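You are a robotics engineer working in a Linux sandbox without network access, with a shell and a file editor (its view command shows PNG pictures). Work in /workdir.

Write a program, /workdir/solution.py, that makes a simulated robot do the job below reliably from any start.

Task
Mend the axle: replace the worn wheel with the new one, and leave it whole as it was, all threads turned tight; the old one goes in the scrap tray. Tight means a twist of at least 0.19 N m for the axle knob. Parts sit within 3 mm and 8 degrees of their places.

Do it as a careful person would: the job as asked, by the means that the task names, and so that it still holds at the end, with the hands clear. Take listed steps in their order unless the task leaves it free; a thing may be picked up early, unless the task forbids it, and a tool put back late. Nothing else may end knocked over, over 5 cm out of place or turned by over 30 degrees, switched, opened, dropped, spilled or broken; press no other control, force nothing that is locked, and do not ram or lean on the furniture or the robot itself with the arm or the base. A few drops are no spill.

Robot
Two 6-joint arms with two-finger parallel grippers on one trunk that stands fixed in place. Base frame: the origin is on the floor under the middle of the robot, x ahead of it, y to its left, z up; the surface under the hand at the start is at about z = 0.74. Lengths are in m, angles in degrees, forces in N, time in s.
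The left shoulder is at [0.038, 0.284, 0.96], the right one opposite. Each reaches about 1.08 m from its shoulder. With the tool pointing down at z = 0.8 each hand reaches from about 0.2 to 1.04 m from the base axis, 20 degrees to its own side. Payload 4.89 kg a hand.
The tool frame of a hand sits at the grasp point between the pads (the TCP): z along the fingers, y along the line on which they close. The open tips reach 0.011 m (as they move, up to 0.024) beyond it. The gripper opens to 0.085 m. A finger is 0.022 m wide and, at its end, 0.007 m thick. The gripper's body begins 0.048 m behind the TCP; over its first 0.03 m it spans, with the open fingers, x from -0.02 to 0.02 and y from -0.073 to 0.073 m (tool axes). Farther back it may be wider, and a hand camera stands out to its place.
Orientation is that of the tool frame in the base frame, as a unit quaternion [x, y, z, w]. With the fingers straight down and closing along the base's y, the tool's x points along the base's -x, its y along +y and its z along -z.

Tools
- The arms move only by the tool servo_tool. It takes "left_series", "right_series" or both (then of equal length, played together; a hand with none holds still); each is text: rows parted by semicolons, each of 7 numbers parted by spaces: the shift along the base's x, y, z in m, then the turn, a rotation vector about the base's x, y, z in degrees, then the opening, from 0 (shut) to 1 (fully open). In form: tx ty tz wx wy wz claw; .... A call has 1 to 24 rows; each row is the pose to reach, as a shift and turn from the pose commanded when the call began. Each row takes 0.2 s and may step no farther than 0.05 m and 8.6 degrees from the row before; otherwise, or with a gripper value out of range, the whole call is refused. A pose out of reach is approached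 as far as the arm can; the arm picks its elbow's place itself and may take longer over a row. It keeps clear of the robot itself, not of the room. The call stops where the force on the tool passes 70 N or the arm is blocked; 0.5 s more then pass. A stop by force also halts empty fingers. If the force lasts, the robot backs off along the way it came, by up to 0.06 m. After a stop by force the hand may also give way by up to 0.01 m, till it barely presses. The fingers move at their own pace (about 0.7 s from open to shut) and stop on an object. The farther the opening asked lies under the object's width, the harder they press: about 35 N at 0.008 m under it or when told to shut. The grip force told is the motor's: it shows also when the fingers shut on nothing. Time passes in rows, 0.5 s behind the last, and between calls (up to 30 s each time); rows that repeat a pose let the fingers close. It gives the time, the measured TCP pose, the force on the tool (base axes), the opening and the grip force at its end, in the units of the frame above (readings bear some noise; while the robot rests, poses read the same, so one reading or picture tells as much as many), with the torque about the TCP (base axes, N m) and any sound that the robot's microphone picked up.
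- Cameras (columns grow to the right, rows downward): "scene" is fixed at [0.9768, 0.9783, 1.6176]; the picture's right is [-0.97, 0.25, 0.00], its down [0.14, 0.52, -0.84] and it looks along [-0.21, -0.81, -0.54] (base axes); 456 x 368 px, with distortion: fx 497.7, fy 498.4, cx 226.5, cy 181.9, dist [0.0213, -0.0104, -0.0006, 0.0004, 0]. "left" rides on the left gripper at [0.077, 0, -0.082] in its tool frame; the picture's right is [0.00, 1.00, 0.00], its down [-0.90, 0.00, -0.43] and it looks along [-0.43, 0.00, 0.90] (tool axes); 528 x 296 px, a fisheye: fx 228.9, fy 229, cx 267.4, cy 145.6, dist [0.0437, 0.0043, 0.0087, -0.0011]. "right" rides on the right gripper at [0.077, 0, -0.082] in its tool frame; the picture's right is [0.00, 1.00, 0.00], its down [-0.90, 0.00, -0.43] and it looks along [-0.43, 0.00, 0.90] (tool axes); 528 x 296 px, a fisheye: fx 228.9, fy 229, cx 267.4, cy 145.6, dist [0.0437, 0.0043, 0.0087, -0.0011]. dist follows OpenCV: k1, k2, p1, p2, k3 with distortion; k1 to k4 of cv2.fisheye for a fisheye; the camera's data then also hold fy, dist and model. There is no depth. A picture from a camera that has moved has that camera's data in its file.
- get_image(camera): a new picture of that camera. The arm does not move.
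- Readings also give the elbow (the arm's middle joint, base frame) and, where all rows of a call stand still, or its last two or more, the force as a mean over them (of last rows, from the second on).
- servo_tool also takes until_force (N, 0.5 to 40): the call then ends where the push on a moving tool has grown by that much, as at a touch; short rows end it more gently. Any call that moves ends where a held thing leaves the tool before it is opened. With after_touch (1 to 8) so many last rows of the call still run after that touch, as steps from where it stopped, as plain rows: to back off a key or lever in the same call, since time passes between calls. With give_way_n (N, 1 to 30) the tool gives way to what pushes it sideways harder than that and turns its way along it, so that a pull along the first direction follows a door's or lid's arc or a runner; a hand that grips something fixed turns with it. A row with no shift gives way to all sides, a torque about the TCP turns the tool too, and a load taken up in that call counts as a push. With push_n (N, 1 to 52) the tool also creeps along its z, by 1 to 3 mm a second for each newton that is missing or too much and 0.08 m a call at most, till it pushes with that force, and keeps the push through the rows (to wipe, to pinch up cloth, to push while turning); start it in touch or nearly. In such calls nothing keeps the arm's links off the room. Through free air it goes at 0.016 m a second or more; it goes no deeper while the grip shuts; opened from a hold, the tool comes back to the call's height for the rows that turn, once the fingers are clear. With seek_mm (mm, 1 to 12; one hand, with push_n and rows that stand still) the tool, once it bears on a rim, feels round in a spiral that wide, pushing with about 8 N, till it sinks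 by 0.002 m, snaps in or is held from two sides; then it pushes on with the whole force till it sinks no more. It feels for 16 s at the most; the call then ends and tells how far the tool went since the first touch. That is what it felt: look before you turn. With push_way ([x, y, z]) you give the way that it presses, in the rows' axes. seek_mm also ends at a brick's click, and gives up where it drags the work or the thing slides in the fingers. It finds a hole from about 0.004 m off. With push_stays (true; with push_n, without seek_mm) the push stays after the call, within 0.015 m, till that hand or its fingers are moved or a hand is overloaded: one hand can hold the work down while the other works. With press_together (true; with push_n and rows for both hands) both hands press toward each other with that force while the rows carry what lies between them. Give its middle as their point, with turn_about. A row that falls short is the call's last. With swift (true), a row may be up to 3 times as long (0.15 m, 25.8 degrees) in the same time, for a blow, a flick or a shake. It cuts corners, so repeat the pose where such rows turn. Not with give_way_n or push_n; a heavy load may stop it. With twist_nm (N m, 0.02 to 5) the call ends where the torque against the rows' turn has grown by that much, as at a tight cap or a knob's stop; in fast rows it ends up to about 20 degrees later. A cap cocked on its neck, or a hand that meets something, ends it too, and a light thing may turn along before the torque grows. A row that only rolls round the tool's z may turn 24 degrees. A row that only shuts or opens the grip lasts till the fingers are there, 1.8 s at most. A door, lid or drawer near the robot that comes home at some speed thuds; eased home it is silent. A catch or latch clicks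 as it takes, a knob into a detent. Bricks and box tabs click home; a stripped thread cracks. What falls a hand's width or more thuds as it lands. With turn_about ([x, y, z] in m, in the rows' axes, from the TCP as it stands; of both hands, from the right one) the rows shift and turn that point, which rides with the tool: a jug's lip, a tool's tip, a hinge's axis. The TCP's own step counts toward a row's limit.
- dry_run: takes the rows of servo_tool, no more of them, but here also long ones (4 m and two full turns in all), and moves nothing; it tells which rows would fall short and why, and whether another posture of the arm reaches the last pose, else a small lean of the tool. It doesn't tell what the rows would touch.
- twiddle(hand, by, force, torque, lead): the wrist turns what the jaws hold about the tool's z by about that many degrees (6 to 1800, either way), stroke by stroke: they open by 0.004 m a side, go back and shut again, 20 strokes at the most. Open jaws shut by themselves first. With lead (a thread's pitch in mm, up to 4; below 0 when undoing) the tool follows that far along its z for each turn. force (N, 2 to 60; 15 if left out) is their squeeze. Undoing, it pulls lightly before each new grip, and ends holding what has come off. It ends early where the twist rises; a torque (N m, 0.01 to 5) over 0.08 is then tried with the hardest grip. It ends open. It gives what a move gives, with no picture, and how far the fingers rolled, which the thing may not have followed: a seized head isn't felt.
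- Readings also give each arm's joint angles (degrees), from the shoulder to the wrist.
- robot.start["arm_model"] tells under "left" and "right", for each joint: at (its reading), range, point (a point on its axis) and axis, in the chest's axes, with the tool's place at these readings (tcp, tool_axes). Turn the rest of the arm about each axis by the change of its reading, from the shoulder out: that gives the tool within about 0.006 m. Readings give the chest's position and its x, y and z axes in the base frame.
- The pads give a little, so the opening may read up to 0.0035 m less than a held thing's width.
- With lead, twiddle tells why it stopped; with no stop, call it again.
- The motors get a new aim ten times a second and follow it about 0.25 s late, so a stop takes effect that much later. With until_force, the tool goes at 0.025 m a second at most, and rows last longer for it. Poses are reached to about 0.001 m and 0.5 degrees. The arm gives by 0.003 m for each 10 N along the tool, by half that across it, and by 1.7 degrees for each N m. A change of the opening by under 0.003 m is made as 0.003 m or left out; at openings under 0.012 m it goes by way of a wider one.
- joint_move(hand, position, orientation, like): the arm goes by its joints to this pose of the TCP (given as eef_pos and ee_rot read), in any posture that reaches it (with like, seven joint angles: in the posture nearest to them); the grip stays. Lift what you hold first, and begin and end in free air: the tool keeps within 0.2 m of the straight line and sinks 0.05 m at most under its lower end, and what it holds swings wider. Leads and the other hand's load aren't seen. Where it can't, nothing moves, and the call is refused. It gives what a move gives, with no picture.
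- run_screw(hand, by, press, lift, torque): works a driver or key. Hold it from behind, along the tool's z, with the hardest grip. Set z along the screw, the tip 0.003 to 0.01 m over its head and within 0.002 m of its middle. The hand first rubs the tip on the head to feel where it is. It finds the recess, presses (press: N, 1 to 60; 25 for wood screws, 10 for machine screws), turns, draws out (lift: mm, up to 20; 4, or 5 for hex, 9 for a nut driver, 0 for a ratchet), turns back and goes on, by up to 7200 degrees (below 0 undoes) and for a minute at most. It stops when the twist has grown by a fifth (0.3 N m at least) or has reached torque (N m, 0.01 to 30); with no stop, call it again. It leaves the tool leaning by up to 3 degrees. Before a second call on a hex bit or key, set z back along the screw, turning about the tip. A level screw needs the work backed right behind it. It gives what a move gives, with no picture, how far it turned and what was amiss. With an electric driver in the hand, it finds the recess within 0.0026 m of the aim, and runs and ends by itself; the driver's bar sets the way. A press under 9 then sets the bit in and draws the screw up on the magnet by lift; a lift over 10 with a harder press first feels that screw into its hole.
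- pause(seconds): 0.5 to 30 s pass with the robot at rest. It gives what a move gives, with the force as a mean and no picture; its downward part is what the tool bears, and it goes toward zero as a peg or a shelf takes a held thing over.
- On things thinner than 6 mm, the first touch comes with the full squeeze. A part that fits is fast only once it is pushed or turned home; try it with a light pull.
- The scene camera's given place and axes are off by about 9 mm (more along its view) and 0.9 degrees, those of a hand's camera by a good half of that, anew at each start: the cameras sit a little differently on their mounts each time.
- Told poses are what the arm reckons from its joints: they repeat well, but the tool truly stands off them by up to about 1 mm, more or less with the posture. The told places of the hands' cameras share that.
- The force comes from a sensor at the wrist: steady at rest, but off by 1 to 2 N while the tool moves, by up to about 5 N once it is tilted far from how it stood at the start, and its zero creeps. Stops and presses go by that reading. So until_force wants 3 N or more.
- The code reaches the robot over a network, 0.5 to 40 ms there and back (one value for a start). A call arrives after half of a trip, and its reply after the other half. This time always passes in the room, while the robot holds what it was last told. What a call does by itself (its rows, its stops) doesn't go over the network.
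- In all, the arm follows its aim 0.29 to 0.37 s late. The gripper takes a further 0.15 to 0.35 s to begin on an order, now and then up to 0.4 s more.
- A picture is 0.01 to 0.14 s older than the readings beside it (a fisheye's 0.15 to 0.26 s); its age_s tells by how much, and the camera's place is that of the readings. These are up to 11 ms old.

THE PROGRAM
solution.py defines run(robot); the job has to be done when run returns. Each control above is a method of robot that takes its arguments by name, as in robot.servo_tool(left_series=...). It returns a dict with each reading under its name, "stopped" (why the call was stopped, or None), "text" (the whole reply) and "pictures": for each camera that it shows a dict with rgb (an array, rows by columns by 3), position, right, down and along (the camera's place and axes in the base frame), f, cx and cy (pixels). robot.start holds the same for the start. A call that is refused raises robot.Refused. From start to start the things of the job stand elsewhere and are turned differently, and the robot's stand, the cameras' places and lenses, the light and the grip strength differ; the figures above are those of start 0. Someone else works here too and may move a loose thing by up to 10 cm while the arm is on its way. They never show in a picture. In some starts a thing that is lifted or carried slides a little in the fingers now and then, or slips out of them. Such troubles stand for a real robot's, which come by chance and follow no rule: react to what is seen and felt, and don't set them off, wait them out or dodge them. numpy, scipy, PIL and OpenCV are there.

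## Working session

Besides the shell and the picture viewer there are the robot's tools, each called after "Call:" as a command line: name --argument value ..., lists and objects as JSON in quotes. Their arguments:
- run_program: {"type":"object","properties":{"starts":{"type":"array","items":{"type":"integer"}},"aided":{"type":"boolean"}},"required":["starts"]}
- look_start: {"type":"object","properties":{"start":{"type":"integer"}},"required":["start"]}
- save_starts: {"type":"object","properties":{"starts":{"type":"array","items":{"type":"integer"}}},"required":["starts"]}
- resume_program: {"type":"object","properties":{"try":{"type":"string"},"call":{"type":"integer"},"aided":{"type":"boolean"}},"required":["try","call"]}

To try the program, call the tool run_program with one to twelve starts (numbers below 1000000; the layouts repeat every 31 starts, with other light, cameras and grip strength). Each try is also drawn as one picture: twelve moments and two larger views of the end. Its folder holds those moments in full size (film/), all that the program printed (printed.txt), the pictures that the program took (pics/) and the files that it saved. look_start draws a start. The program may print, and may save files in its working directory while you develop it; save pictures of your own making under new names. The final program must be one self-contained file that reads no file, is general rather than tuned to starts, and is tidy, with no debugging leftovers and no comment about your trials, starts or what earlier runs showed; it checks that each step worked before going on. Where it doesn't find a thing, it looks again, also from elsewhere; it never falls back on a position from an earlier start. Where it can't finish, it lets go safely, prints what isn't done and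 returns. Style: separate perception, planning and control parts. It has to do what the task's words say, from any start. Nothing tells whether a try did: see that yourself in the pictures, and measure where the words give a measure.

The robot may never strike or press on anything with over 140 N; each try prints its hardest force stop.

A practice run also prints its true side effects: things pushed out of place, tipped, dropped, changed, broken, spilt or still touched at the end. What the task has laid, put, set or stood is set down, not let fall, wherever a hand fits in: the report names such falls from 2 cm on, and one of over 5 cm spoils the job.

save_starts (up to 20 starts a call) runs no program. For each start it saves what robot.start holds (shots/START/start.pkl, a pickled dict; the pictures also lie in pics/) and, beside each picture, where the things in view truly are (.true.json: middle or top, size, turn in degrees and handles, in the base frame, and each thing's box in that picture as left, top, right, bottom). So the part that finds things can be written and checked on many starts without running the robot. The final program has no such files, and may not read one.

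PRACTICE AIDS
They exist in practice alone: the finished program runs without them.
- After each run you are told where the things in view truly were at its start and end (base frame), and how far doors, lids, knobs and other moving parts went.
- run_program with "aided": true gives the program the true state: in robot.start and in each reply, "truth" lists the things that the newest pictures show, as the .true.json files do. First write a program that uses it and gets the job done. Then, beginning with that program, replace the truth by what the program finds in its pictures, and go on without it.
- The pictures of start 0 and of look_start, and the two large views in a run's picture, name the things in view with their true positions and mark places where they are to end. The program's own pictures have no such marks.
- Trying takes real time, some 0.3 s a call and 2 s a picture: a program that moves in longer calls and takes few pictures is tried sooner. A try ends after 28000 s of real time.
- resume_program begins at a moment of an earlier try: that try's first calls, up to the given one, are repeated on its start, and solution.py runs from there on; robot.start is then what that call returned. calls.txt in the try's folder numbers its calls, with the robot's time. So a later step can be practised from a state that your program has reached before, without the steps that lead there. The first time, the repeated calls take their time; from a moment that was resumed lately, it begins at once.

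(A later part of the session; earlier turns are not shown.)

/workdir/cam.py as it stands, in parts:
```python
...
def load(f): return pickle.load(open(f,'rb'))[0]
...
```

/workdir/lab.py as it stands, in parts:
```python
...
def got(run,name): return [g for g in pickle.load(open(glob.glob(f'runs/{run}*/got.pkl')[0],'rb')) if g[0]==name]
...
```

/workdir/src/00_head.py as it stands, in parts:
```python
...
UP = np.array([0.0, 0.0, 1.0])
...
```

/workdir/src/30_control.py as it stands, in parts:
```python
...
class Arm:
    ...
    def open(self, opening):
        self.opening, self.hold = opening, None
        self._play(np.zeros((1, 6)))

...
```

```bash
cd /workdir && cat src/32_skills.py
```

```text
TIGHT = 0.32        # the twist that the knob is turned to, in N m
# Where a point lies in tool axes to be looked at from near by or from well above.
CLOSE_UP = ((0.02, 0, 0.09), (0, 0, 0.15))
OVERVIEW = ((-0.02, 0, 0.2), (-0.04, 0, 0.28))


class Worker:
    """Looks and handles parts with one arm at a time; raises Mishap where a step does not work."""

    def __init__(self, robot, world, planner):
        self.robot, self.world, self.planner = robot, world, planner
        self.arms = {side: Arm(robot, side, linkage) for side, linkage in planner.linkages.items()}
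        self.arm = self.arms["left"]

    # ---- getting about

    def travel(self, goal, opening=None):
        arm = self.arm
        room = self.planner.room(arm.side, max(arm.width, opening or 0), hold=arm.hold)
        route = room.route(arm.pose, arm.linkage.unwound(goal))
        if route is None:
            raise Mishap("there is no free way for the arm")
        arm.opening = arm.opening if opening is None else opening
        for pose in route:
            if not arm.move(pose):
                raise Mishap(f"the arm stopped on its way: {arm.stopped}")

    def use(self, side):
        """Go on with this arm, once the other one is at home."""
        if side != self.arm.side:
            self.go_home()
            self.arm = self.arms[side]

    def go_home(self):
        if np.abs((self.arm.pose - self.arm.linkage.home) * [1, 1, 1, 0.001, 0.001]).max() > 0.01:
            self.travel(self.arm.linkage.home)

    def get_clear(self):
        """Lift the hand straight out of whatever it is among, letting go of what does not come along."""
        arm, world = self.arm, self.world
        over_axle = np.linalg.norm(arm.pose[:2] - world.axle) < 0.06
        clear = world.table + (AXLE_TIP + 0.065 if over_axle else 0.09)
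        for _ in range(3):
            if arm.pose[2] > clear - 0.01 or arm.rise(clear - arm.pose[2]):
                return
            arm.open(arm.width + 0.01)

    # ---- looking

    def scene(self):
        return View(self.robot.get_image(camera="scene")["pictures"]["scene"])

    def look_at(self, point, insides, unlike=None):
        """A view of a point from a pose near the present one, or from another side than unlike; or None."""
        for side in self.arm.side, self.planner.other(self.arm.side):
            poses = self.planner.viewpoints(side, point, insides, (0, 30), 0.025)
            if len(poses):
                self.use(side)
                cost = np.linalg.norm((poses - self.arm.pose) * [1, 1, 1, 0.0005, 0.002], axis=1)
                cost += np.linalg.norm(poses[:, :3] - point, axis=1)
                if unlike is not None:
                    sights = unit(poses[:, :3] + tool_axes(poses) @ CAMERA - point)
                    cost += 2 * sights @ unit(unlike.position - point)
                self.travel(poses[cost.argmin()], FULL_OPENING)
                return self.arm.look()
        return None

    def lookouts(self, near):
        """Views of the table, taken one by one, from around a point and then from ever farther off."""
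        points = lift(grid(np.linspace(0.4, 1.0, 4), np.linspace(-0.36, 0.36, 4)), self.world.table + 0.1)
        points = [lift(near[:2], self.world.table + 0.1), *sorted(points, key=lambda p: np.linalg.norm(p - near))]
        for number, point in enumerate(points):
            view = None
            for _ in range(2 if number < 3 else 1):
                view = self.look_at(point, OVERVIEW, unlike=view)
                if view is not None:
                    yield view
            if number == 0:
                yield self.scene()

    def calibrate(self, part):
        """Find the true mount of the hand's camera, and the part's place, from views on all sides of it."""
        arm, views = self.arm, []
        poses = self.planner.calibration_poses(arm.side, part.centre + part.shape.height / 2 * UP, 6)
        for pose in poses[::1 if arm.pose[3] < np.mean(poses, 0)[3] else -1]:
            self.travel(pose, FULL_OPENING)
            views.append(arm.look())
        mount, centre, miss = calibrate(views, part)
        note("calibrated", arm.side, mount * 1000, centre, miss * 1000)
        if miss > 0.002:
            raise Mishap(f"the views of the {part.shape.name} do not agree")
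        arm.mount, part.centre = mount, centre
        for view in views:
            view.remount(mount)
        return views

    def inspect(self, part, guess):
        """Look closely for a loose part at guess, and note how it lies if it is there."""
        world, shape = self.world, part.shape
        first = self.look_at(guess, CLOSE_UP)
        if first is None:
            return False
        centre, axis, score = find_any_way_up([first], shape, guess, 0.024, world)
        note("inspect", guess, centre, axis, score)
        if score < 0.7 * SURE:
            return False
        views = [first, self.look_at(centre, CLOSE_UP, unlike=first)]
        if self.arm.mount is None:
            views = views[1:]
        centre, axis, score = find_any_way_up(views, shape, centre, 0.012, world)
        free = refine_ring(views, shape, centre, axis, np.eye(3), np.eye(3))
        note("inspect", centre, axis, score, free, score_at(views, shape, *free))
        if len(views) > 1 and score_at(views, shape, *free) > score + 0.1:
            centre, axis, score = *free, score_at(views, shape, *free)
        if score < SURE:
            return False
        part.centre, part.axis, part.place = centre, axis, "tray" if world.in_tray(centre) else "table"
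        return True

    def is_seated(self, part, view):
        centre = self.world.seated_centre(part)
        found, _, score = find_near([view], part.shape, centre, UP, 0.0015)
        note("seated?", part.shape.name, (found - centre) * 1000, score)
        return score > SURE and np.linalg.norm(found - centre) < 0.004

    def search(self, part, on_axle):
        """Find a part that is not where it was thought to be; on_axle says that it may be on its seat."""
        if on_axle:
            self.use(self.planner.sides[0])
            view = self.look_at(self.world.on_axle(AXLE_TIP), CLOSE_UP[:1])
            if view is not None and self.is_seated(part, view):
                part.centre, part.axis, part.place = self.world.seated_centre(part), UP, "axle"
                return
        tried = []
        for view in self.lookouts(part.centre):
            for centre, _, score in find_strays(view, self.world, part)[:2]:
                note("stray", centre, score)
                if all(np.linalg.norm(centre - spot) > 0.02 for spot in tried):
                    tried.append(centre)
                    if self.inspect(part, centre):
                        return
        raise GiveUp(f"the {part.shape.name} is nowhere to be seen")

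    # ---- handling

    def take(self, move):
        """Grip a part and lift it clear of its place."""
        part, planner = move.hold.part, self.planner
        self.use(move.side)
        arm, shape = self.arm, part.shape
        rise = planner.rise(part.place, part.centre, shape)
        self.travel(shifted(move.pose, rise * UP), shape.width + JAW_PLAY)
        if part.place != "axle":
            centre, axis, score = find_near([arm.look()], shape, part.centre, part.axis, 0.018)
            note("confirm", shape.name, centre, (centre - part.centre) * 1000, score)
            if score < SURE:
                raise Mishap(f"the {shape.name} is not where it was")
            part.centre, part.axis = centre, axis
            move = planner.grip(arm.side, part, move.hold.pitch, -0.004, move.pose[3:4])
            if move is None:
                raise Mishap(f"there is no room to grip the {shape.name}")
        arm.move(shifted(move.pose, rise * UP))
        if not arm.move(move.pose, step=0.007, until_force=GUARD):
            raise Mishap(f"the hand met something on its way to the {shape.name}: {arm.stopped}")
        arm.grip(shape)
        arm.hold = replace(move.hold, middle=(part.centre - arm.pose[:3]) @ tool_axes(arm.pose) * [1, 0, 1])
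        part.place = "hand"
        self.check_hold(arm.look(), False)
        if not arm.rise(rise) or not arm.holds(shape):
            raise Mishap(f"the {shape.name} did not come up: {arm.stopped}")

    def check_hold(self, view, update=True):
        """See how the held part now lies in the jaws."""
        arm, hold = self.arm, self.arm.hold
        shape, axes = hold.part.shape, tool_axes(arm.pose)
        if not arm.holds(shape):
            raise Mishap(f"the {shape.name} has left the jaws")
        centre, axis, score = find_held(view, shape, hold.centre(arm.pose), hold.axis(arm.pose), axes[:, 1])
        lean = np.degrees(np.arctan2(axis @ heading(arm.pose[3]), axis[2]))
        note("held", shape.name, (centre - hold.centre(arm.pose)) @ np.c_[heading(arm.pose[3]), UP] * 1000,
             arm.pose[4] + lean - hold.pitch, score)

    def hover(self, place, spot):
        """Bring the held part over its place; gives the pose at which it will come to rest."""
        arm = self.arm
        pose = self.planner.release(arm.side, arm.hold, place, spot)
        if pose is None:
            raise Mishap(f"there is no room to put the {arm.hold.part.shape.name} down")
        self.travel(shifted(pose, self.planner.rise(place, arm.hold.centre(pose), arm.hold.part.shape) * UP))
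        return pose

    def put(self, place, spot=None):
        """Set the held part down on the axle, in the tray or at a spot of the table."""
        arm, part = self.arm, self.arm.hold.part
        self.hover(place, spot)
        view = arm.look()
        self.check_hold(view)
        if place == "tray":
            self.follow_tray(view)
        pose = self.hover(place, spot)
        above = arm.pose[2]
        if place == "axle":
            self.thread_on(pose)
        elif not arm.feel(arm.pose[2] - pose[2]) or abs(arm.pose[2] - pose[2]) > 0.007 or not arm.holds(part.shape):
            raise Mishap(f"the {part.shape.name} did not come to rest where it should: {arm.stopped}")
        note("put", part.shape.name, place, (arm.pose - pose)[:3] * 1000)
        part.centre, part.axis, part.place = lift(arm.hold.centre(arm.pose)[:2], arm.hold.centre(pose)[2]), UP, place
        arm.open(part.shape.width + self.planner.release_play(place))
        if not arm.rise(above - arm.pose[2]):
            raise Mishap(f"the hand caught on something as it left the {part.shape.name}")
        if place == "axle":
            part.centre = self.world.seated_centre(part)
            self.is_seated(part, arm.look())

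    def follow_tray(self, view):
        """Place the tray anew from over it, going after it if it has been moved."""
        for _ in range(4):
            tray = find_tray([view], self.world)
            tray = find_tray([self.scene()], self.world) if tray is None else tray
            note("tray", self.world.tray, tray)
            if tray is None:
                break
            moved = np.linalg.norm(tray[:2] - self.world.tray[:2])
            self.world.tray = tray
            if moved < 0.012:
                return
            self.hover("tray", None)
            view = self.arm.look()
        raise Mishap("the tray is not where it was")

    def thread_on(self, pose):
        """Bring the held part down over the axle's tip and on to its seat, where the hand is at pose."""
        arm, shape = self.arm, self.arm.hold.part.shape
        over_tip = arm.hold.centre(arm.pose)[2] - shape.height / 2 - self.world.on_axle(AXLE_TIP)[2]
        arm.move(np.r_[pose[:2], arm.pose[2] - over_tip + 0.012, pose[3:]], step=0.007, until_force=TOUCH)
        touched = arm.feel(0.012, beyond=0.004)
        for _ in range(3):
            if not touched:
                arm.feel(arm.pose[2] - pose[2], force=GUARD)
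            note("thread", (arm.pose - pose)[:3] * 1000, touched)
            if arm.holds(shape) and arm.pose[2] > pose[2] + 0.0015:
                arm.seek()
                note("seek", (arm.pose - pose)[:3] * 1000, arm.stopped)
            if not arm.holds(shape):
                raise Mishap(f"the {shape.name} has left the jaws")
            if abs(arm.pose[2] - pose[2]) < 0.0025:
                return
            touched = False
        raise Mishap(f"the {shape.name} does not go down to its seat")

    # ---- the knob

    def knob_top(self):
        """The height of the knob's top, felt with the shut fingers."""
        arm = self.arm
        poses = poses_around(self.world.on_axle(KNOB_TOP), tip_reach(0) * UP, arm.pose[3], 0)
        self.travel(shifted(poses[0], 0.035 * UP), 0.0)
        arm.open(0.0)
        if not arm.feel(0.035, beyond=0.015):
            raise Mishap("the knob is not to be felt")
        top = arm.pose[2] - tip_reach(0)
        note("knob top", top)
        arm.rise(0.045)
        return top

    def grip_knob(self, knob, start):
        """Grip the knob at the start (0) or the end (1) of the longest free roll; gives that roll's angle."""
        arm = self.arm
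        pose = poses_around(knob.centre, good_grip(KNOB, 0), arm.pose[3], 0)[0]
        ends = self.planner.stroke(arm.side, pose)
        if np.linalg.norm(arm.pose[:3] - pose[:3]) < 0.01:
            arm.open(KNOB.width + JAW_PLAY)
            arm.roll(ends[start] - arm.pose[3])
        else:
            self.travel(np.r_[pose[:3] + HOVER * UP, ends[start], 0], KNOB.width + JAW_PLAY)
        if not arm.move(np.r_[pose[:3], ends[start], 0], step=0.007, until_force=GUARD):
            raise Mishap(f"the hand met something on its way to the knob: {arm.stopped}")
        arm.grip(KNOB)
        return ends[1] - ends[0]

    def unscrew(self, knob):
        """Turn the knob off its thread and leave it lying on the axle's tip."""
        arm, free = self.arm, self.world.seated_centre(knob)[2]
        turned = 0
        while turned < 2 * 360 * THREAD_LENGTH / THREAD_LEAD:
            angle = self.grip_knob(knob, 0)
            if not arm.roll(angle):
                raise Mishap(f"the knob does not turn: {arm.stopped}")
            turned += angle
            knob.centre[2] = min(knob.centre[2] + THREAD_LEAD * angle / 360, free)
            note("unscrew", turned, arm.pose, arm.twist, arm.width)
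            if knob.centre[2] >= free and arm.rise(0.004, GUARD):
                arm.feel(0.004)
                arm.open(KNOB.width + JAW_PLAY)
                return self.get_clear()
        raise Mishap("the knob does not come off its thread")

    def screw_down(self, knob):
        """Turn the knob down its thread until it begins to bear."""
        arm, home = self.arm, self.world.seated_centre(knob)[2] - THREAD_LENGTH
        turned = 0
        while turned < 2 * 360 * THREAD_LENGTH / THREAD_LEAD:
            angle = self.grip_knob(knob, 1)
            end = knob.centre[2] - THREAD_LEAD * angle / 360
            yaw = arm.pose[3]
            done = not arm.roll(-angle, 23.0 if end > home + 0.001 else 8.0, push_n=5, twist_nm=0.12)
            turned += yaw - arm.pose[3]
            knob.centre[2] = max(knob.centre[2] - THREAD_LEAD * (yaw - arm.pose[3]) / 360, home)
            note("screw", turned, arm.pose, arm.twist, arm.stopped)
            if done and knob.centre[2] < home + 0.002:
                return
        raise Mishap("the knob does not take the thread")

    def tighten(self, knob):
        """Turn the knob on in small steps until the wrist reads the twist wanted."""
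        arm = self.arm
        self.grip_knob(knob, 1)
        arm.open(KNOB.width + JAW_PLAY)
        slack = arm.twist
        arm.grip(KNOB)
        for _ in range(20):
            arm.roll(-np.clip((TIGHT - (arm.twist - slack)) / 0.04, 2, 4), 2.0)
            note("tighten", arm.pose[3], arm.twist, slack)
            if arm.twist - slack >= TIGHT:
                arm.open(KNOB.width + JAW_PLAY)
                return self.get_clear()
        raise Mishap("the knob does not get tight")
```

```bash
cd /workdir && cat src/40_task.py dev.py rp.py lab.py
```

```text
# ======================================================================================
# The task
# ======================================================================================

ATTEMPTS = 10


class Job:
    """The steps of the job in their order, each tried again where it does not work."""

    def __init__(self, robot):
        self.robot, self.world = robot, World()
        self.planner = Planner(self.world, robot.start)
        self.worker = Worker(robot, self.world, self.planner)
        self.views = [View(picture) for picture in robot.start["pictures"].values()]
        self.knob = self.worn = self.new = None

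    def steps(self):
        return (("finding the axle", self.find_axle), ("measuring the axle", self.measure_axle),
                ("finding the wheels and the tray", self.find_things), ("undoing the knob", self.undo_knob),
                ("taking the axle apart", self.take_apart), ("scrapping the worn wheel", self.scrap),
                ("putting the axle together", self.put_together), ("tightening the knob", self.do_up_knob),
                ("the last check", self.check))

    def find_axle(self):
        """Place the axle and the leaflet roughly, looking from high over the table until both show."""
        world, arms = self.world, self.worker.arms.values()
        for arm in arms:
            arm.move(arm.linkage.home)
        for arm, x, yaw in ((None, 0, 0), *product(arms, (0.55, 0.75), (0, 150))):
            if arm is not None:
                home = arm.linkage.home
                arm.move(np.array([x, 0.3 * home[1], home[2] + 0.03, -yaw * np.sign(home[1]), 0]))
                self.views.append(arm.look())
                arm.move(home)
            world.axle = find_axle(self.views, world.table)
            world.leaflet = None if world.axle is None else find_leaflet(self.views, world)
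            if world.leaflet is not None:
                break
        if world.axle is None:
            raise GiveUp("the axle is nowhere to be seen")
        world.jig, world.tray = find_jig(self.views, world), find_tray(self.views, world)
        world.parts = [Part(shape, seat, "axle", world.on_axle(seat + shape.height / 2)) for shape, seat in STACK]
        self.knob = world.parts[-1]
        self.planner.choose_main_arm()
        self.worker.use(self.planner.sides[0])

    def place_axle(self, xy):
        self.world.axle = xy.copy()
        for part in self.world.parts:
            part.centre = self.world.on_axle(part.seat + part.shape.height / 2)

    def measure_axle(self):
        """Feel the height of the knob, then calibrate the camera on it and so place the axle exactly."""
        world, worker, knob = self.world, self.worker, self.knob
        first = worker.look_at(knob.centre, OVERVIEW)
        views = [first, worker.look_at(knob.centre, OVERVIEW, unlike=first)]
        fits = [find_near([view], KNOB, knob.centre, UP, 0.045) for view in views]
        note("knob", fits)
        if min(fit[2] for fit in fits) < 0.7 * SURE:
            raise Mishap("the knob does not show from above")
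        self.place_axle(np.mean([fit[0][:2] for fit in fits], 0))
        world.table = worker.knob_top() - KNOB_TOP
        self.place_axle(world.axle)
        views += worker.calibrate(knob)
        self.place_axle(knob.centre[:2])
        for view in views:
            view.remount(worker.arm.mount)
        self.views += views

    def find_things(self):
        """Map the table from the views so far, looking from elsewhere for what they do not show."""
        world, views = self.world, self.views
        if world.leaflet is not None:
            leaflet = find_leaflet(views, world)
            world.leaflet = world.leaflet if leaflet is None else leaflet
        world.jig = find_jig(views[-8:], world)
        lookouts = self.worker.lookouts(world.on_axle(0))
        while (tray := find_tray(views, world)) is None:
            views.append(next(lookouts, None))
            if views[-1] is None:
                raise GiveUp("the tray is nowhere to be seen")
        world.tray = tray
        self.planner.spots = bare_table(views, world)
        wears = {part: wear(views[-8:], world, part) for part in world.parts if part.shape is WHEEL}
        self.worn = max(wears, key=wears.get)
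        self.worn.shape = WORN_WHEEL
        self.new = Part(WHEEL, self.worn.seat, "lost", world.on_axle(0))
        note("things", world.leaflet, world.tray, world.jig, list(wears.values()))
        world.parts.append(self.new)
        for view in views[::-1]:
            for centre, axis, score in find_strays(view, world, self.new):
                note("new", centre, axis, score)
                if score > 0.7:
                    self.new.centre, self.new.axis, self.new.place = centre, axis, "table"
                    return
        self.worker.search(self.new, on_axle=False)

    def undo_knob(self):
        self.worker.use(self.planner.sides[0])
        self.worker.unscrew(self.knob)

    def over_worn(self):
        return [part for part in self.world.parts if part.seat > self.worn.seat]

    def take_apart(self):
        for part in self.over_worn()[::-1]:
            self.bring(part, "table")

    def scrap(self):
        self.bring(self.worn, "tray")

    def put_together(self):
        for part in self.new, *self.over_worn():
            self.bring(part, "axle")

    def do_up_knob(self):
        self.worker.screw_down(self.knob)
        self.worker.tighten(self.knob)
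        if abs(self.worker.knob_top() - self.world.on_axle(KNOB_TOP)[2]) > 0.002:
            raise Mishap("the knob is not as far down as it was")

    def check(self):
        self.worker.go_home()

    def bring(self, part, goal):
        """Set a part down on the axle, in the tray or on the table, by way of the table where need be."""
        worker, near_axle = self.worker, False
        for _ in range(ATTEMPTS):
            try:
                if part.place == "lost":
                    worker.search(part, near_axle)
                if part.place == "hand":
                    spot = self.planner.resting_spot(worker.arm.side, worker.arm.hold, "axle" if goal == "table" else goal)
                    worker.put("table", spot)
                    continue
                move = self.planner.next_move(part, goal)
                note("move", part.shape.name, move.side, move.pose, move.hold.pitch, move.place, move.spot)
                if part.place != "axle" and worker.arms[move.side].mount is None:
                    worker.use(move.side)
                    worker.calibrate(part)
                    continue
                worker.take(move)
                worker.put(move.place, move.spot)
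                if part.place == goal:
                    return
            except Mishap as mishap:
                print(f"Trying again: {mishap}")
                arm = worker.arm
                near_axle = np.linalg.norm(arm.pose[:2] - self.world.axle) < 0.06
                if arm.hold is not None:
                    part.centre = arm.hold.centre(arm.pose)
                if arm.hold is None or not arm.holds(part.shape):
                    arm.open(max(arm.width, part.shape.width + 0.01))
                worker.get_clear()
                if arm.hold is None:
                    part.place = "lost"
        raise GiveUp(f"the {part.shape.name} could not be put in its place")

    def attempt(self, step):
        for _ in range(3):
            try:
                return step()
            except Mishap as mishap:
                print(f"Trying again: {mishap}")
                self.worker.arm.open(FULL_OPENING)
                self.worker.get_clear()
        raise GiveUp("it failed three times")


def run(robot):
    job = Job(robot)
    steps = job.steps()
    for number, (name, step) in enumerate(steps):
        try:
            note("STEP", name)
            job.attempt(step)
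        except GiveUp as reason:
            print(f"Stopped at {name}: {reason}. Not done: {', '.join(name for name, _ in steps[number:])}.")
            return
    print("The axle is mended and the worn wheel is in the scrap tray.")


# ---- development wrapper: records replies, and replays those of an earlier try before a resume
import pickle as _pickle, os as _os, time as _time, traceback as _traceback
np.set_printoptions(precision=4, suppress=True, linewidth=200)
_T = [0.0, 0]
def _fmt(a):
    if isinstance(a, (float, np.floating)): return '%.4g' % a
    if isinstance(a, np.ndarray): return '[' + ' '.join('%.4g' % round(float(v), 4) for v in a.ravel()) + ']'
    if isinstance(a, (list, tuple)): return '(' + ', '.join(map(_fmt, a)) + ')'
    return str(a)[:150]
def note(*a): print('%4d %5.0f' % (_T[1], _T[0]), *map(_fmt, a), flush=True)
class _Recorder:
    def __init__(s, robot, old=None, upto=0):
        s.robot = robot; s.Refused = getattr(robot, 'Refused', ValueError); s.old = old; s.upto = upto
        s.start = old[0][2] if old else robot.start; s.log = [('start', {}, s.start)]
    def __getattr__(s, name):
        def call(**kw):
            n = len(s.log)
            if n <= s.upto:
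                assert s.old[n][0] == name, ('replay differs', n, name, s.old[n][:2])
                r = s.old[n][2]
            else:
                r = getattr(s.robot, name)(**kw)
            s.log.append((name, kw, r)); _T[0] = r.get('t', _T[0]); _T[1] = n
            return r
        return call
_run = run
def run(robot):
    old = _pickle.load(open(RESUME[0], 'rb')) if RESUME else None
    r = _Recorder(robot, old, RESUME[1] if RESUME else 0); t0 = _time.time()
    try: _run(r)
    except Exception: _traceback.print_exc(); print(_traceback.format_exc())
    finally:
        _pickle.dump(r.log, open('log.pkl', 'wb')); print('real %.0f s, sim %.0f s, calls %d' % (_time.time() - t0, _T[0], _T[1]))
"""replay a run offline with its own solution.py; collect the arguments of chosen functions"""
import pickle,sys,io,contextlib,copy
def replay(run,hooks=(),upto=None,quiet=True,src=None):
    ns={'__name__':'sol'}; import types,sys
    m=types.ModuleType('sol'); sys.modules['sol']=m; ns=m.__dict__
    exec(src or open(f'runs/{run}/solution.py').read(),ns)
    old=pickle.load(open(f'runs/{run}/log.pkl','rb')); got=[]
    V=ns['View']; init=V.__init__
    def vinit(s,p,mount=None,fingers=None): init(s,p,mount,fingers); s.raw=(p,fingers); 
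    V.__init__=vinit
    rem=V.remount
    def vrem(s,mount): rem(s,mount); s.mnt=mount
    V.remount=vrem
    def plain(a):
        if isinstance(a,V): return ('view',a.raw[0],a.mnt,a.raw[1])
        if isinstance(a,list): return [plain(x) for x in a]
        if isinstance(a,ns['Shape']): return a.name
        if isinstance(a,ns['World']): return {k:copy.deepcopy(v) for k,v in vars(a).items() if k!='parts'}|{'parts':[plain(p) for p in a.parts]}
        if isinstance(a,ns['Part']): return dict(shape=a.shape.name,seat=a.seat,place=a.place,centre=a.centre.copy(),axis=a.axis.copy())
        return copy.deepcopy(a)
    for h in hooks:
        def wrap(f,h=h):
            def g(*a,**k):
                args=[plain(x) for x in a]; r=f(*a,**k); got.append((h,ns['_T'][1],args,copy.deepcopy(r))); return r
            return g
        ns[h]=wrap(ns[h])
    r=ns['_Recorder'](None,old,upto or len(old)-1)
    with contextlib.redirect_stdout(io.StringIO() if quiet else sys.stdout):
        try: ns['_run'](r)
        except AttributeError as e:
            if 'NoneType' not in str(e): raise
    return got
if __name__=='__main__':
    for run in sys.argv[1:]:
        got=replay(run,('find_held','find_tray','find_near','find_strays','find_any_way_up'))
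        pickle.dump(got,open(f'runs/{run}/got.pkl','wb')); print(run,len(got))
import pickle,glob,time,sys
exec(''.join(open(f).read() for f in sorted(glob.glob('src/[012]*.py'))))
np.set_printoptions(precision=4,suppress=True,linewidth=200)
SH={s.name:s for s in (WHEEL,WORN_WHEEL,SHORT_SPACER,LONG_SPACER,KNOB)}
def mkview(a):
    v=View(a[1],a[2],a[3]); v.pic=a[1]; return v
def mkworld(d):
    return World(**{k:v for k,v in d.items() if k!='parts'},parts=[mkpart(p) for p in d['parts']])
def mkpart(p): return Part(SH[p['shape']],p['seat'],p['place'],p['centre'],p['axis'])
def got(run,name): return [g for g in pickle.load(open(glob.glob(f'runs/{run}*/got.pkl')[0],'rb')) if g[0]==name]
def overlay(view,shape,c,a,sc=3,half=65,mask=True,txt=''):
    u=np.round(view.project(c)).astype(int); im=view.pic['rgb'][:,:,::-1].copy()
    if mask: im[view.open<.5,0]=120
    im=np.pad(im,((half+200,half+200),(half+200,half+200),(0,0)))[u[1]+200:u[1]+200+2*half,u[0]+200:u[0]+200+2*half]
    im=cv2.resize(im,None,fx=sc,fy=sc,interpolation=cv2.INTER_CUBIC)
    for e in ring_edges(view,shape,c[None],a[None]):
        for q in (view.project(e[3][0])-u+half+0.5)*sc-0.5: cv2.circle(im,tuple(np.round(q*8).astype(int)),9,(255,0,255),-1,cv2.LINE_AA,3)
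    cv2.putText(im,txt,(3,14),0,.5,(0,255,0)); return im
def sheet(ims,cols,f='v/a.png'):
    ims=list(ims)
    while len(ims)%cols: ims.append(ims[0]*0)
    cv2.imwrite(f,np.vstack([np.hstack(ims[k:k+cols]) for k in range(0,len(ims),cols)]))
```

```bash
cd /workdir && ls runs runs/013_start39 && cut -c1-220 runs/013_start39/printed.txt; nproc
```

```text
runs:
003_start5
004_start5
005_start5
006_start5
007_start5
008_start5
009_start5
010_start5
011_start5
012_start5
013_start39
013_start52
013_start54

runs/013_start39:
calls.txt
film
film.png
log.pkl
pics
printed.txt
solution.py
   0     0 STEP finding the axle
   2     5 STEP measuring the axle
   8    16 knob (([0.85 -0.1048 0.9175], [0 0 1], 0.9273), ([0.8457 -0.0988 0.9175], [0 0 1], 0.8868))
  11    22 knob top 0.925
  30    46 calibrated right [2.741 3.007 -6.349 6.721 -1.152 0.4571] [0.8508 -0.1003 0.9159] 0.6306
  30    46 STEP finding the wheels and the tray
  30    46 things [0.6028 -0.0863 87] [0.839 0.208 76] [0.8508 -0.1003 0] (-2.936, 2.342, -3.631, -3.991)
  30    46 new [0.8828 0.0616 0.748] [0 0 1] 0.7952
  30    46 STEP undoing the knob
  35    72 unscrew 320 [0.8507 -0.1 0.9348 172.5 0.1069] -0.02 0.0329
  40    83 unscrew 640 [0.8505 -0.1001 0.9359 173 -0.1214] -0.05 0.0335
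  45    94 unscrew 960 [0.8507 -0.1001 0.9374 172.9 -0.0142] -0.04 0.0335
  50   105 unscrew 1280 [0.8507 -0.1 0.939 173 -0.3432] -0.05 0.0329
  55   116 unscrew 1600 [0.8506 -0.0999 0.9404 172.9 0] -0.05 0.0335
  60   127 unscrew 1920 [0.8507 -0.1001 0.9415 172.9 0.0213] -0.05 0.0335
  65   138 unscrew 2240 [0.8508 -0.1004 0.9432 173.2 -0.2153] -0.02 0.0329
  69   145 STEP taking the axle apart
  69   145 move knob right [0.8508 -0.1003 0.9425 15 0] 0 table [0.7758 -0.2503 0.739]
  75   156 held knob [-0.5385 -0.0041] 2.017 0.82
  80   162 held knob [0.4032 -1.512] 0.3471 0.8226
  82   167 put knob table [0.4301 0.0834 -0.1011]
  84   171 move wheel right [0.8508 -0.1003 0.9118 15 0] 0 table [0.7758 -0.3503 0.739]
  91   183 held wheel [-1.169 -0.252] -2.044 0.724
  96   191 held wheel [-0.464 -0.8281] -2.694 0.7812
  98   196 put wheel table [-0.3262 0.6361 0.5006]
 100   200 move short spacer right [0.8508 -0.1003 0.9012 15 0] 0 table [0.8758 -0.2503 0.739]
 107   211 held short spacer [11.93 15.05] -21.53 0.6046
 112   219 held short spacer [0.2414 -0.786] -4.453 0.6842
 114   224 put short spacer table [-0.3314 -0.124 -0.0022]
 116   228 move wheel right [0.8466 -0.1045 0.8824 45 35] 35 table [0.6758 -0.4003 0.739]
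 123   240 held wheel [10.08 -14.42] 22.43 0.7095
 128   250 held wheel [2.402 -1.948] -1.325 0.7608
 130   254 put wheel table [-0.0077 0.0459 0.6268]
 132   258 move long spacer right [0.846 -0.1065 0.8571 52.5 35] 35 table [0.9758 -0.1503 0.739]
 139   272 held long spacer [7.302 -4.894] 13.53 0.766
 144   282 held long spacer [4.228 -2.777] 4.739 0.7821
 146   287 put long spacer table [0.2551 0.2573 -0.1049]
 148   291 STEP scrapping the worn wheel
 148   291 move worn wheel right [0.8478 -0.1055 0.8366 60 35] 35 table [0.4258 0.0497 0.739]
 155   304 held worn wheel [1.581 -1.312] -0.9069 0.5529
 161   319 held worn wheel [0.196 -2.451] -1.405 0.7048
 163   323 put worn wheel table [1.023 0.546 1.512]
 165   328 move worn wheel left [0.4268 0.0502 0.7621 -45 0] 0 tray None
 186   358 calibrated left [-2.128 2.416 2.376 -6.86 -0.9525 -4.453] [0.4262 0.0485 0.7486] 0.3187
 186   358 move worn wheel left [0.4262 0.0485 0.7627 -45 0] 0 tray None
 189   364 confirm worn wheel [0.426 0.0484 0.7486] [-0.2049 -0.1153 0] 0.9669
 194   370 held worn wheel [-0.3544 0.63] 0.1037 0.8976
 200   381 held worn wheel [0.1901 -0.971] -4.82 0.6197
 200   381 tray [0.839 0.208 76] [0.839 0.213 77]
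 202   386 put worn wheel tray [0.4221 0.1523 0.5252]
 204   392 STEP putting the axle together
 204   392 move wheel left [0.8828 0.0616 0.7618 -15 0] 0 table [0.4258 -0.0253 0.739]
 207   397 confirm wheel [0.8826 0.0623 0.748] [-0.1851 0.7157 0] 0.9273
 212   404 held wheel [0.275 -0.4149] -2.539 0.8101
 219   416 held wheel [0.696 11.51] -1.896 0.8094
 221   421 put wheel table [0.4956 -0.1488 -0.3009]
 223   425 move wheel right [0.4211 -0.0284 0.7644 30 35] 35 axle None
 230   438 confirm wheel [0.4264 -0.0236 0.748] [0.0632 1.773 0] 0.844
 235   444 held wheel [18.44 -16.8] 20.13 0.7699
 240   454 held wheel [16.94 -16.11] 20.08 0.7847
 244   461 thread [-0.1347 -0.0642 95.13] False
 245   473 seek [-0.2347 -0.0642 16.03] None
 246   476 thread [-0.4347 -0.0642 0.0271] False
 246   476 put wheel axle [-0.4347 -0.0642 0.0271]
 250   485 seated? wheel [-0.0307 -0.5308 0] 0.8135
 250   485 move long spacer right [0.9721 -0.1568 0.7671 60 35] 35 axle None
 254   489 confirm long spacer [0.9759 -0.1519 0.753] [-0.1497 -1.864 0] 0.6638
 259   495 held long spacer [3.357 -2.351] 4.924 0.7058
 264   502 held long spacer [3.739 -1.514] -0.7574 0.8114
 268   509 thread [-0.7296 -0.1691 78.19] False
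 269   518 seek [-1.23 -1.169 -0.0064] None
 269   518 put long spacer axle [-1.23 -1.169 -0.0064]
 273   527 seated? long spacer [0.0421 -0.8369 0] 0.7321
 273   527 move wheel right [0.6703 -0.4025 0.7644 22.5 35] 35 axle None
 277   532 confirm wheel [0.6752 -0.401 0.748] [-0.6336 -0.7826 0] 0.8464
 282   538 held wheel [3.114 -1.25] -1.185 0.761
 287   546 held wheel [2.655 -1.389] -0.06603 0.7462
 291   553 thread [-0.2257 -0.1205 48.78] False
 292   559 seek [-1.026 -0.3205 -0.7206] stopped in row 3 (right hand): it sank and bears again, or is held from two sides; the commanded pose is now the measured one
 292   559 put wheel axle [-1.026 -0.3205 -0.7206]
 296   566 seated? wheel [-0.4547 -0.8724 0] 0.7799
 296   566 move short spacer right [0.8755 -0.2504 0.7652 0 0] 0 axle None
 300   571 confirm short spacer [0.8748 -0.2508 0.746] [-0.6751 -0.43 0] 0.9009
 305   577 held short spacer [1.484 -1.688] -2.206 0.6831
 310   584 held short spacer [-0.5987 1.614] -4.154 0.5632
 314   591 thread [-0.3805 0.0622 32.3] False
 315   607 seek [-2.58 0.1622 -0.0999] stopped in row 3 (right hand): it sank and bears again, or is held from two sides; the commanded pose is now the measured one
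 315   607 put short spacer axle [-2.58 0.1622 -0.0999]
 319   614 seated? short spacer [-1.487 -0.2368 0] 0.8638
 319   614 move wheel right [0.7756 -0.3496 0.7618 -7.5 0] 0 axle None
 323   618 confirm wheel [0.7749 -0.3495 0.748] [-0.6996 0.136 0] 0.945
 328   625 held wheel [0.5656 -0.9382] -2.601 0.8619
 333   633 held wheel [0.3499 -0.6661] -3.338 0.7632
 337   642 thread [-0.2572 -0.0048 6.3] False
 338   646 seek [-1.357 0.7952 6.4] stopped in row 3 (right hand): it sank and bears again, or is held from two sides; the commanded pose is now the measured one
 339   648 thread [-1.357 0.5952 6.3] False
 340   657 seek [-0.4572 0.3952 6.4] stopped in row 3 (right hand): it sank and bears again, or is held from two sides; the commanded pose is now the measured one
 341   658 thread [-0.4572 0.2952 6.4] False
 342   676 seek [-0.5572 -0.4048 6.3] None
Trying again: the wheel does not go down to its seat
Trying again: the arm stopped on its way: stopped in row 7 (right hand): the held thing left the tool; the commanded pose is now the measured one
 350   688 stray [0.8132 -0.2627 0.748] 0.8557
 353   692 inspect [0.8132 -0.2627 0.748] [0.814 -0.2613 0.748] [0 0 1] 0.9745
 357   700 inspect [0.8141 -0.2617 0.748] [0 0 1] 0.9018 ([0.8142 -0.2615 0.7471], [-0.0016 -0.0184 0.9998]) 0.8891
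 357   700 move wheel right [0.8141 -0.2617 0.7618 -7.5 0] 0 axle None
 360   705 confirm wheel [0.8133 -0.2619 0.748] [-0.8212 -0.1829 0] 0.9191
 365   711 held wheel [0.0197 -0.5793] -1.607 0.7972
 370   718 held wheel [0.0869 -0.8392] -2.983 0.7775
 374   727 thread [-0.7034 0.0168 -0.0991] False
 374   727 put wheel axle [-0.7034 0.0168 -0.0991]
 378   733 seated? wheel [-0.7284 -0.582 0] 0.8949
 378   733 move knob right [0.7762 -0.2502 0.7645 22.5 0] 0 axle None
 382   738 confirm knob [0.771 -0.2489 0.7475] [-5.224 1.297 0] 0.9828
 387   744 held knob [1.688 -2.094] -1.485 0.8651
 392   751 held knob [0.1044 -0.082] 0.7966 0.8066
 395   756 thread [-0.8818 -0.031 0.001] True
 395   756 put knob axle [-0.8818 -0.031 0.001]
 399   761 seated? knob [-0.7298 -0.4887 0] 0.9428
 399   761 STEP tightening the knob
 403   775 screw 319.8 [0.8511 -0.0994 0.9408 -146.6 -0.2853] 0.04 None
 408   787 screw 639.8 [0.8507 -0.0998 0.9407 -146.6 -0.4608] 0.04 None
 413   799 screw 959.9 [0.8506 -0.0996 0.939 -146.8 -0.0328] 0.04 None
 418   811 screw 1280 [0.8506 -0.0997 0.937 -146.9 -0.0326] 0.03 None
 423   823 screw 1599 [0.8504 -0.0998 0.9368 -146.6 -0.1426] 0.04 None
 428   835 screw 1919 [0.8508 -0.0998 0.9342 -146.5 -0.1427] 0.02 None
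 434   850 screw 2146 [0.8496 -0.0995 0.9338 -54.26 -0.102] -0.23 stopped in row 7 (right hand): the torque grew by the amount asked; the commanded pose is now the measured one
 441   861 tighten 169.6 0.25 -0.01
 442   862 tighten 167.6 0.31 -0.01
 447   872 knob top 0.9248
 448   874 STEP the last check
The axle is mended and the worn wheel is in the scrap tray.
real 1221 s, sim 880 s, calls 450
2
```

```bash
cd /workdir && for r in 013_start39 013_start52 013_start54; do (python3 rp.py $r &) ; done; sleep 150; ls runs/013_*/got.pkl; python3 - <<'E'
import pickle
l=pickle.load(open('runs/013_start54/log.pkl','rb'))
for n,(name,kw,r) in enumerate(l):
    if name=='get_image' and n>120:
        print(n,kw,list(r.keys())); 
        import pprint; pprint.pprint(r.get('truth')); break
E
```

```text
013_start52 59
013_start39 69
013_start54 67
runs/013_start39/got.pkl
runs/013_start52/got.pkl
runs/013_start54/got.pkl
124 {'camera': 'right'} ['stopped', 'text', 'taken', 'truth', 'pictures']
[{'centre': [0.85, -0.1, 0.789],
  'foot_top_z': [0.78, 0.798],
  'name': 'wheel',
  'size': [0.052, 0.051, 0.018],
  'tilt': 0,
  'yaw': 90.0},
 {'centre': [0.895, 0.157, 0.749],
  'foot_top_z': [0.74, 0.758],
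  'name': 'wheel',
  'size': [0.052, 0.051, 0.018],
  'tilt': 0,
  'yaw': 34.0},
 {'centre': [0.85, -0.1, 0.844],
  'foot_top_z': [0.83, 0.858],
  'name': 'long spacer',
  'size': [0.022, 0.022, 0.028],
  'tilt': 0,
  'yaw': 90.0},
 {'centre': [0.85, -0.1, 0.867],
  'foot_top_z': [0.858, 0.876],
  'name': 'wheel',
  'size': [0.052, 0.051, 0.018],
  'tilt': 1,
  'yaw': 90.0},
 {'centre': [0.451, -0.2, 0.749],
  'foot_top_z': [0.74, 0.758],
  'name': 'wheel',
  'size': [0.052, 0.051, 0.018],
  'tilt': 0,
  'yaw': 54.0},
 {'centre': [0.875, -0.35, 0.748],
  'foot_top_z': [0.74, 0.757],
  'name': 'axle knob',
  'size': [0.034, 0.034, 0.017],
  'tilt': 0,
  'yaw': 124.0},
 {'centre': [0.85, -0.1, 0.821],
  'foot_top_z': [0.812, 0.83],
  'name': 'worn wheel',
  'size': [0.052, 0.051, 0.018],
  'tilt': 0,
  'yaw': 90.0},
 {'name': 'scrap tray',
  'size': [0.12, 0.1],
  'top': [0.712, 0.177, 0.744],
  'yaw': 65.0},
 {'centre': [0.641, -0.186, 0.873],
  'foot_top_z': [0.74, 1.005],
  'name': 'axle leaflet',
  'size': [0.42, 0.193, 0.265],
  'tilt': 0,
  'yaw': 109.0},
 {'centre': [0.712, 0.177, 0.755],
  'foot_top_z': [0.74, 0.77],
  'name': 'scrap tray',
  'size': [0.13, 0.11, 0.03],
  'tilt': 0,
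  'yaw': 65.0}]
```

```bash
cd /workdir && cat > t_held.py <<'E'
from lab import *
import sys
for run in ('013_start39','013_start52','013_start54'):
    log=pickle.load(open(f'runs/{run}/log.pkl','rb'))
    for h,n,args,res in got(run,'find_held'):
        v,shape,c,a,across=args
        tr=log[n][2].get('truth',[])
        best=min((t for t in tr if 'centre' in t),key=lambda t:np.linalg.norm(np.array(t['centre'])-c))
        head=np.cross(across,UP); B=np.c_[head,across,UP]
        pitch=np.degrees(np.arccos(-Rotation.from_quat(log[n-1][2][log[n][1]['camera']+'_ee_rot']).as_matrix()[2,2]))
        print(run[4:],n,'%-13s'%shape,'pitch %2.0f'%pitch,'true',np.round((np.array(best['centre'])-c)@B*1000,1),best['tilt'],'est',np.round((res[0]-c)@B*1000,1),'%.0f'%np.degrees(np.arccos(abs(res[1][2]))),'%.2f'%res[2], best['name'])
E
python3 t_held.py
```

```text
start39 75 knob          pitch  0 true [-0.6  0.1  1.5] 0 est [-0.5  0.  -0. ] 2 0.82 axle knob
start39 80 knob          pitch  0 true [-0.6 -0.6  0.8] 0 est [ 0.4  0.  -1.5] 0 0.82 axle knob
start39 91 wheel         pitch  0 true [-0.7  0.2  1. ] 1 est [-1.2 -0.  -0.3] 2 0.72 wheel
start39 96 wheel         pitch  0 true [-0.8 -0.5  0.8] 1 est [-0.5  0.  -0.8] 2 0.78 wheel
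start39 107 short spacer  pitch  0 true [0.2 0.1 1. ] 1 est [11.9 -0.  15.1] 22 0.60 short spacer
start39 112 short spacer  pitch  0 true [0.  0.1 0.6] 1 est [ 0.2 -0.  -0.8] 4 0.68 short spacer
start39 123 wheel         pitch 35 true [-0.4  0.5  1. ] 1 est [ 10.1   0.  -14.4] 23 0.71 wheel
start39 128 wheel         pitch 35 true [-0.1 -0.1  0.7] 1 est [ 2.4 -0.  -1.9] 1 0.76 wheel
start39 139 long spacer   pitch 35 true [-0.3  0.8  1. ] 0 est [ 7.3  0.  -4.9] 13 0.77 long spacer
start39 144 long spacer   pitch 35 true [-0.2 -0.4  1.4] 0 est [ 4.2 -0.  -2.8] 5 0.78 long spacer
start39 155 worn wheel    pitch 35 true [-0.2  0.6  1. ] 0 est [ 1.6  0.  -1.3] 1 0.55 worn wheel
start39 161 worn wheel    pitch 35 true [-1.8  0.   0. ] 2 est [ 0.2  0.  -2.5] 1 0.70 worn wheel
start39 194 worn wheel    pitch  0 true [-1.1 -0.3  0.4] 0 est [-0.4 -0.   0.6] 0 0.90 worn wheel
start39 200 worn wheel    pitch  0 true [-0.8  0.3  0. ] 0 est [ 0.2 -0.  -1. ] 5 0.62 worn wheel
start39 212 wheel         pitch  0 true [-1.7  0.1  1. ] 0 est [ 0.3  0.  -0.4] 2 0.81 wheel
start39 219 wheel         pitch  0 true [-0.3  0.1 11.9] 0 est [ 0.7  0.  11.5] 2 0.81 wheel
start39 235 wheel         pitch 35 true [ 0.9 -0.1  1. ] 0 est [ 18.4  -0.  -16.8] 20 0.77 wheel
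start39 240 wheel         pitch 35 true [0.2 0.5 0.6] 0 est [ 16.9  -0.  -16.1] 20 0.78 wheel
start39 259 long spacer   pitch 35 true [ 2.2 -0.2  1. ] 0 est [ 3.4  0.  -2.4] 5 0.71 long spacer
start39 264 long spacer   pitch 35 true [1.  0.5 1.4] 1 est [ 3.7 -0.  -1.5] 1 0.81 long spacer
start39 282 wheel         pitch 35 true [ 0.8 -0.2  1. ] 0 est [ 3.1  0.  -1.3] 1 0.76 wheel
start39 287 wheel         pitch 35 true [0.4 0.1 1.5] 0 est [ 2.7 -0.  -1.4] 0 0.75 wheel
start39 305 short spacer  pitch  0 true [1.3 0.4 1. ] 0 est [ 1.5 -0.  -1.7] 2 0.68 short spacer
start39 310 short spacer  pitch  0 true [ 0.9 -0.4  1.6] 0 est [-0.6  0.   1.6] 5 0.56 short spacer
start39 328 wheel         pitch  0 true [0.1 0.4 1. ] 0 est [ 0.6 -0.  -0.9] 3 0.86 wheel
start39 333 wheel         pitch  0 true [0.1 0.6 1.2] 0 est [ 0.3 -0.  -0.7] 3 0.76 wheel
start39 365 wheel         pitch  0 true [0.6 0.1 1. ] 180 est [ 0.   0.  -0.6] 2 0.80 wheel
start39 370 wheel         pitch  0 true [ 0.5 -0.4  1.4] 180 est [ 0.1 -0.  -0.8] 3 0.78 wheel
start39 387 knob          pitch  0 true [0.4 0.6 1.5] 1 est [ 1.7  0.  -2.1] 1 0.87 axle knob
start39 392 knob          pitch  0 true [ 0.4 -0.5  0.8] 1 est [ 0.1  0.  -0.1] 1 0.81 axle knob
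start52 74 knob          pitch  0 true [-0.1 -0.1  0.5] 0 est [ 0.1 -0.  -0.2] 1 0.75 axle knob
start52 79 knob          pitch  0 true [-0.3 -0.3  0.5] 0 est [ 1.4  0.  -1.6] 3 0.77 axle knob
start52 90 wheel         pitch  0 true [-0.1 -0.4  0. ] 1 est [-0.8 -0.   1. ] 1 0.75 wheel
start52 95 wheel         pitch  0 true [-0.5  0.4 -0.3] 2 est [-0.9 -0.   1. ] 2 0.83 wheel
start52 106 short spacer  pitch  0 true [-0.2 -0.2  0. ] 1 est [10.5 -0.  -7.8] 32 0.79 short spacer
start52 111 short spacer  pitch  0 true [-0.3 -0.3  0.1] 1 est [-1.3 -0.   1. ] 2 0.76 short spacer
start52 121 wheel         pitch 35 true [-0.1 -0.2  0. ] 1 est [ 2.3  0.  -0.9] 2 0.63 wheel
start52 126 wheel         pitch 35 true [0.3 0.7 0.1] 1 est [ 3.4 -0.  -1.4] 1 0.70 wheel
start52 136 long spacer   pitch 35 true [-0.1 -0.2  0. ] 0 est [ 4.9 -0.  -2.9] 12 0.72 long spacer
start52 141 long spacer   pitch 35 true [-0.7 -0.4 -0.4] 1 est [ 3.9  0.  -1.7] 4 0.76 long spacer
start52 152 worn wheel    pitch 35 true [-0.1 -0.5  0. ] 0 est [ 2.2  0.  -0.3] 2 0.67 worn wheel
start52 157 worn wheel    pitch 35 true [0.5 0.2 0.1] 0 est [ 3.7  0.  -0.8] 1 0.73 worn wheel
start52 189 worn wheel    pitch 35 true [0.3 0.  0.5] 0 est [ 2.7  0.  -0.5] 1 0.74 worn wheel
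start52 194 worn wheel    pitch 35 true [0.6 0.5 1.1] 0 est [ 4.1  0.  -0.9] 2 0.75 worn wheel
start52 207 wheel         pitch 35 true [ 0.5 -0.2  0. ] 0 est [ 2.1 -0.  -0.8] 1 0.55 wheel
start52 212 wheel         pitch 35 true [ 0.3 -0.1  0.5] 1 est [ 2.6 -0.  -0.8] 1 0.64 wheel
start52 229 long spacer   pitch 35 true [-0.5  0.7  0. ] 0 est [ 2.6 -0.  -1.1] 3 0.65 long spacer
start52 234 long spacer   pitch 35 true [-0.2  0.4  0.4] 0 est [ 7.9 -0.  -3.8] 12 0.74 long spacer
start52 250 wheel         pitch 35 true [-0.   0.3  0. ] 0 est [ 2.   0.  -0.6] 2 0.61 wheel
start52 255 wheel         pitch 35 true [ 0.2  0.5 -0.2] 0 est [ 2.8 -0.  -0.9] 1 0.65 wheel
start52 272 short spacer  pitch  0 true [-0.1  0.1  0. ] 0 est [-0.4  0.   0.5] 1 0.90 short spacer
start52 277 short spacer  pitch  0 true [0.3 0.  0.4] 0 est [ 0.  -0.   0.4] 2 0.85 short spacer
start52 294 wheel         pitch  0 true [0.6 0.3 0. ] 0 est [-0.2  0.   0.8] 1 0.84 wheel
start52 299 wheel         pitch  0 true [0.5 0.3 0. ] 0 est [-0.7  0.   1.9] 1 0.80 wheel
start52 317 knob          pitch  0 true [0.1 0.2 0.5] 1 est [ 1.   0.  -0.8] 2 0.76 axle knob
start52 322 knob          pitch  0 true [-0.   0.8  0.3] 1 est [ 0.5 -0.   0.1] 0 0.76 axle knob
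start54 75 knob          pitch  0 true [-0.8  0.2  0.4] 0 est [ 0.8  0.  -1.5] 0 0.82 axle knob
start54 80 knob          pitch  0 true [-0.7 -0.  -0.1] 0 est [ 1.9  0.  -2.8] 2 0.83 axle knob
start54 91 wheel         pitch  0 true [-0.8 -0.1 -0.1] 1 est [-0.5 -0.  -1.1] 3 0.73 wheel
start54 97 wheel         pitch  0 true [-0.9 -0.5 -5.5] 1 est [ 0.2 -0.  -6.4] 3 0.89 wheel
start54 108 short spacer  pitch  0 true [-0.8  0.  -0.1] 0 est [11.4 -0.  -6.6] 12 0.61 short spacer
start54 113 short spacer  pitch  0 true [-0.4  0.3  0.4] 0 est [ 1.9  0.  -2.9] 4 0.90 short spacer
start54 124 wheel         pitch 35 true [-0.7 -0.9 -0.1] 1 est [ 11.9   0.  -11.7] 17 0.73 wheel
start54 129 wheel         pitch 35 true [-0.8  0.  -0. ] 1 est [ 12.1   0.  -12.8] 17 0.75 wheel
start54 140 long spacer   pitch 35 true [-0.   0.5 -0.1] 0 est [ 8.8  0.  -4.1] 8 0.74 long spacer
start54 145 long spacer   pitch 34 true [-0.5  0.1  0. ] 1 est [10.1  0.  -5.4] 13 0.75 long spacer
start54 156 worn wheel    pitch 35 true [ 0.  -0.2 -0.1] 0 est [ 6.8  0.  -1.9] 5 0.56 worn wheel
start54 162 worn wheel    pitch 35 true [-0.2 -0.3 -1.8] 2 est [0.1 0.  5.8] 11 0.61 worn wheel
start54 195 worn wheel    pitch  0 true [ 0.5  0.3 -0.2] 0 est [-1.4 -0.   2. ] 0 0.91 worn wheel
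start54 200 worn wheel    pitch  0 true [ 0.4  0.1 -0.2] 0 est [-1.1  0.   1.4] 3 0.81 worn wheel
start54 212 wheel         pitch  0 true [ 0.6  0.1 -0.1] 0 est [0.1 0.  0.1] 2 0.83 wheel
start54 217 wheel         pitch  0 true [-0.5  0.2 -0.4] 0 est [-0.7  0.   0.5] 3 0.86 wheel
start54 232 wheel         pitch 35 true [ 0.1 -0.4 -0.1] 0 est [ 15.9  -0.  -12.6] 17 0.73 wheel
start54 237 wheel         pitch 35 true [-1.2  0.3  0. ] 0 est [ 13.6  -0.  -13.3] 17 0.77 wheel
start54 256 long spacer   pitch 35 true [ 1.3 -0.6 -0.1] 0 est [ 7.7  0.  -5. ] 12 0.77 long spacer
start54 261 long spacer   pitch 35 true [ 0.7 -0.   0.2] 0 est [ 5.1 -0.  -1.6] 3 0.72 long spacer
start54 279 wheel         pitch 35 true [ 1.5 -0.3 -0.1] 0 est [ 17.2   0.  -12.6] 16 0.69 wheel
start54 284 wheel         pitch 35 true [ 1.  -0.4 -0.3] 1 est [ 14.6   0.  -11.8] 17 0.73 wheel
start54 302 short spacer  pitch  0 true [ 0.   0.1 -0.2] 0 est [ 16.6  -0.  -15.5] 32 0.94 short spacer
start54 307 short spacer  pitch  0 true [-0.9  0.3  0. ] 0 est [ 1.2 -0.  -1.4] 4 0.49 short spacer
start54 338 wheel         pitch  0 true [-0.7  0.3 -0.1] 0 est [ 0.5  0.  -0.9] 2 0.85 wheel
start54 344 wheel         pitch  0 true [-0.2  0.4 -0.1] 0 est [ 0.9  0.  -1.5] 4 0.75 wheel
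start54 361 knob          pitch  1 true [-0.9  0.2  0.4] 0 est [ 2.7 -0.  -3.5] 2 0.81 axle knob
start54 366 knob          pitch  0 true [0.1 0.4 0.2] 1 est [ 2.1  0.  -2.9] 1 0.81 axle knob
```

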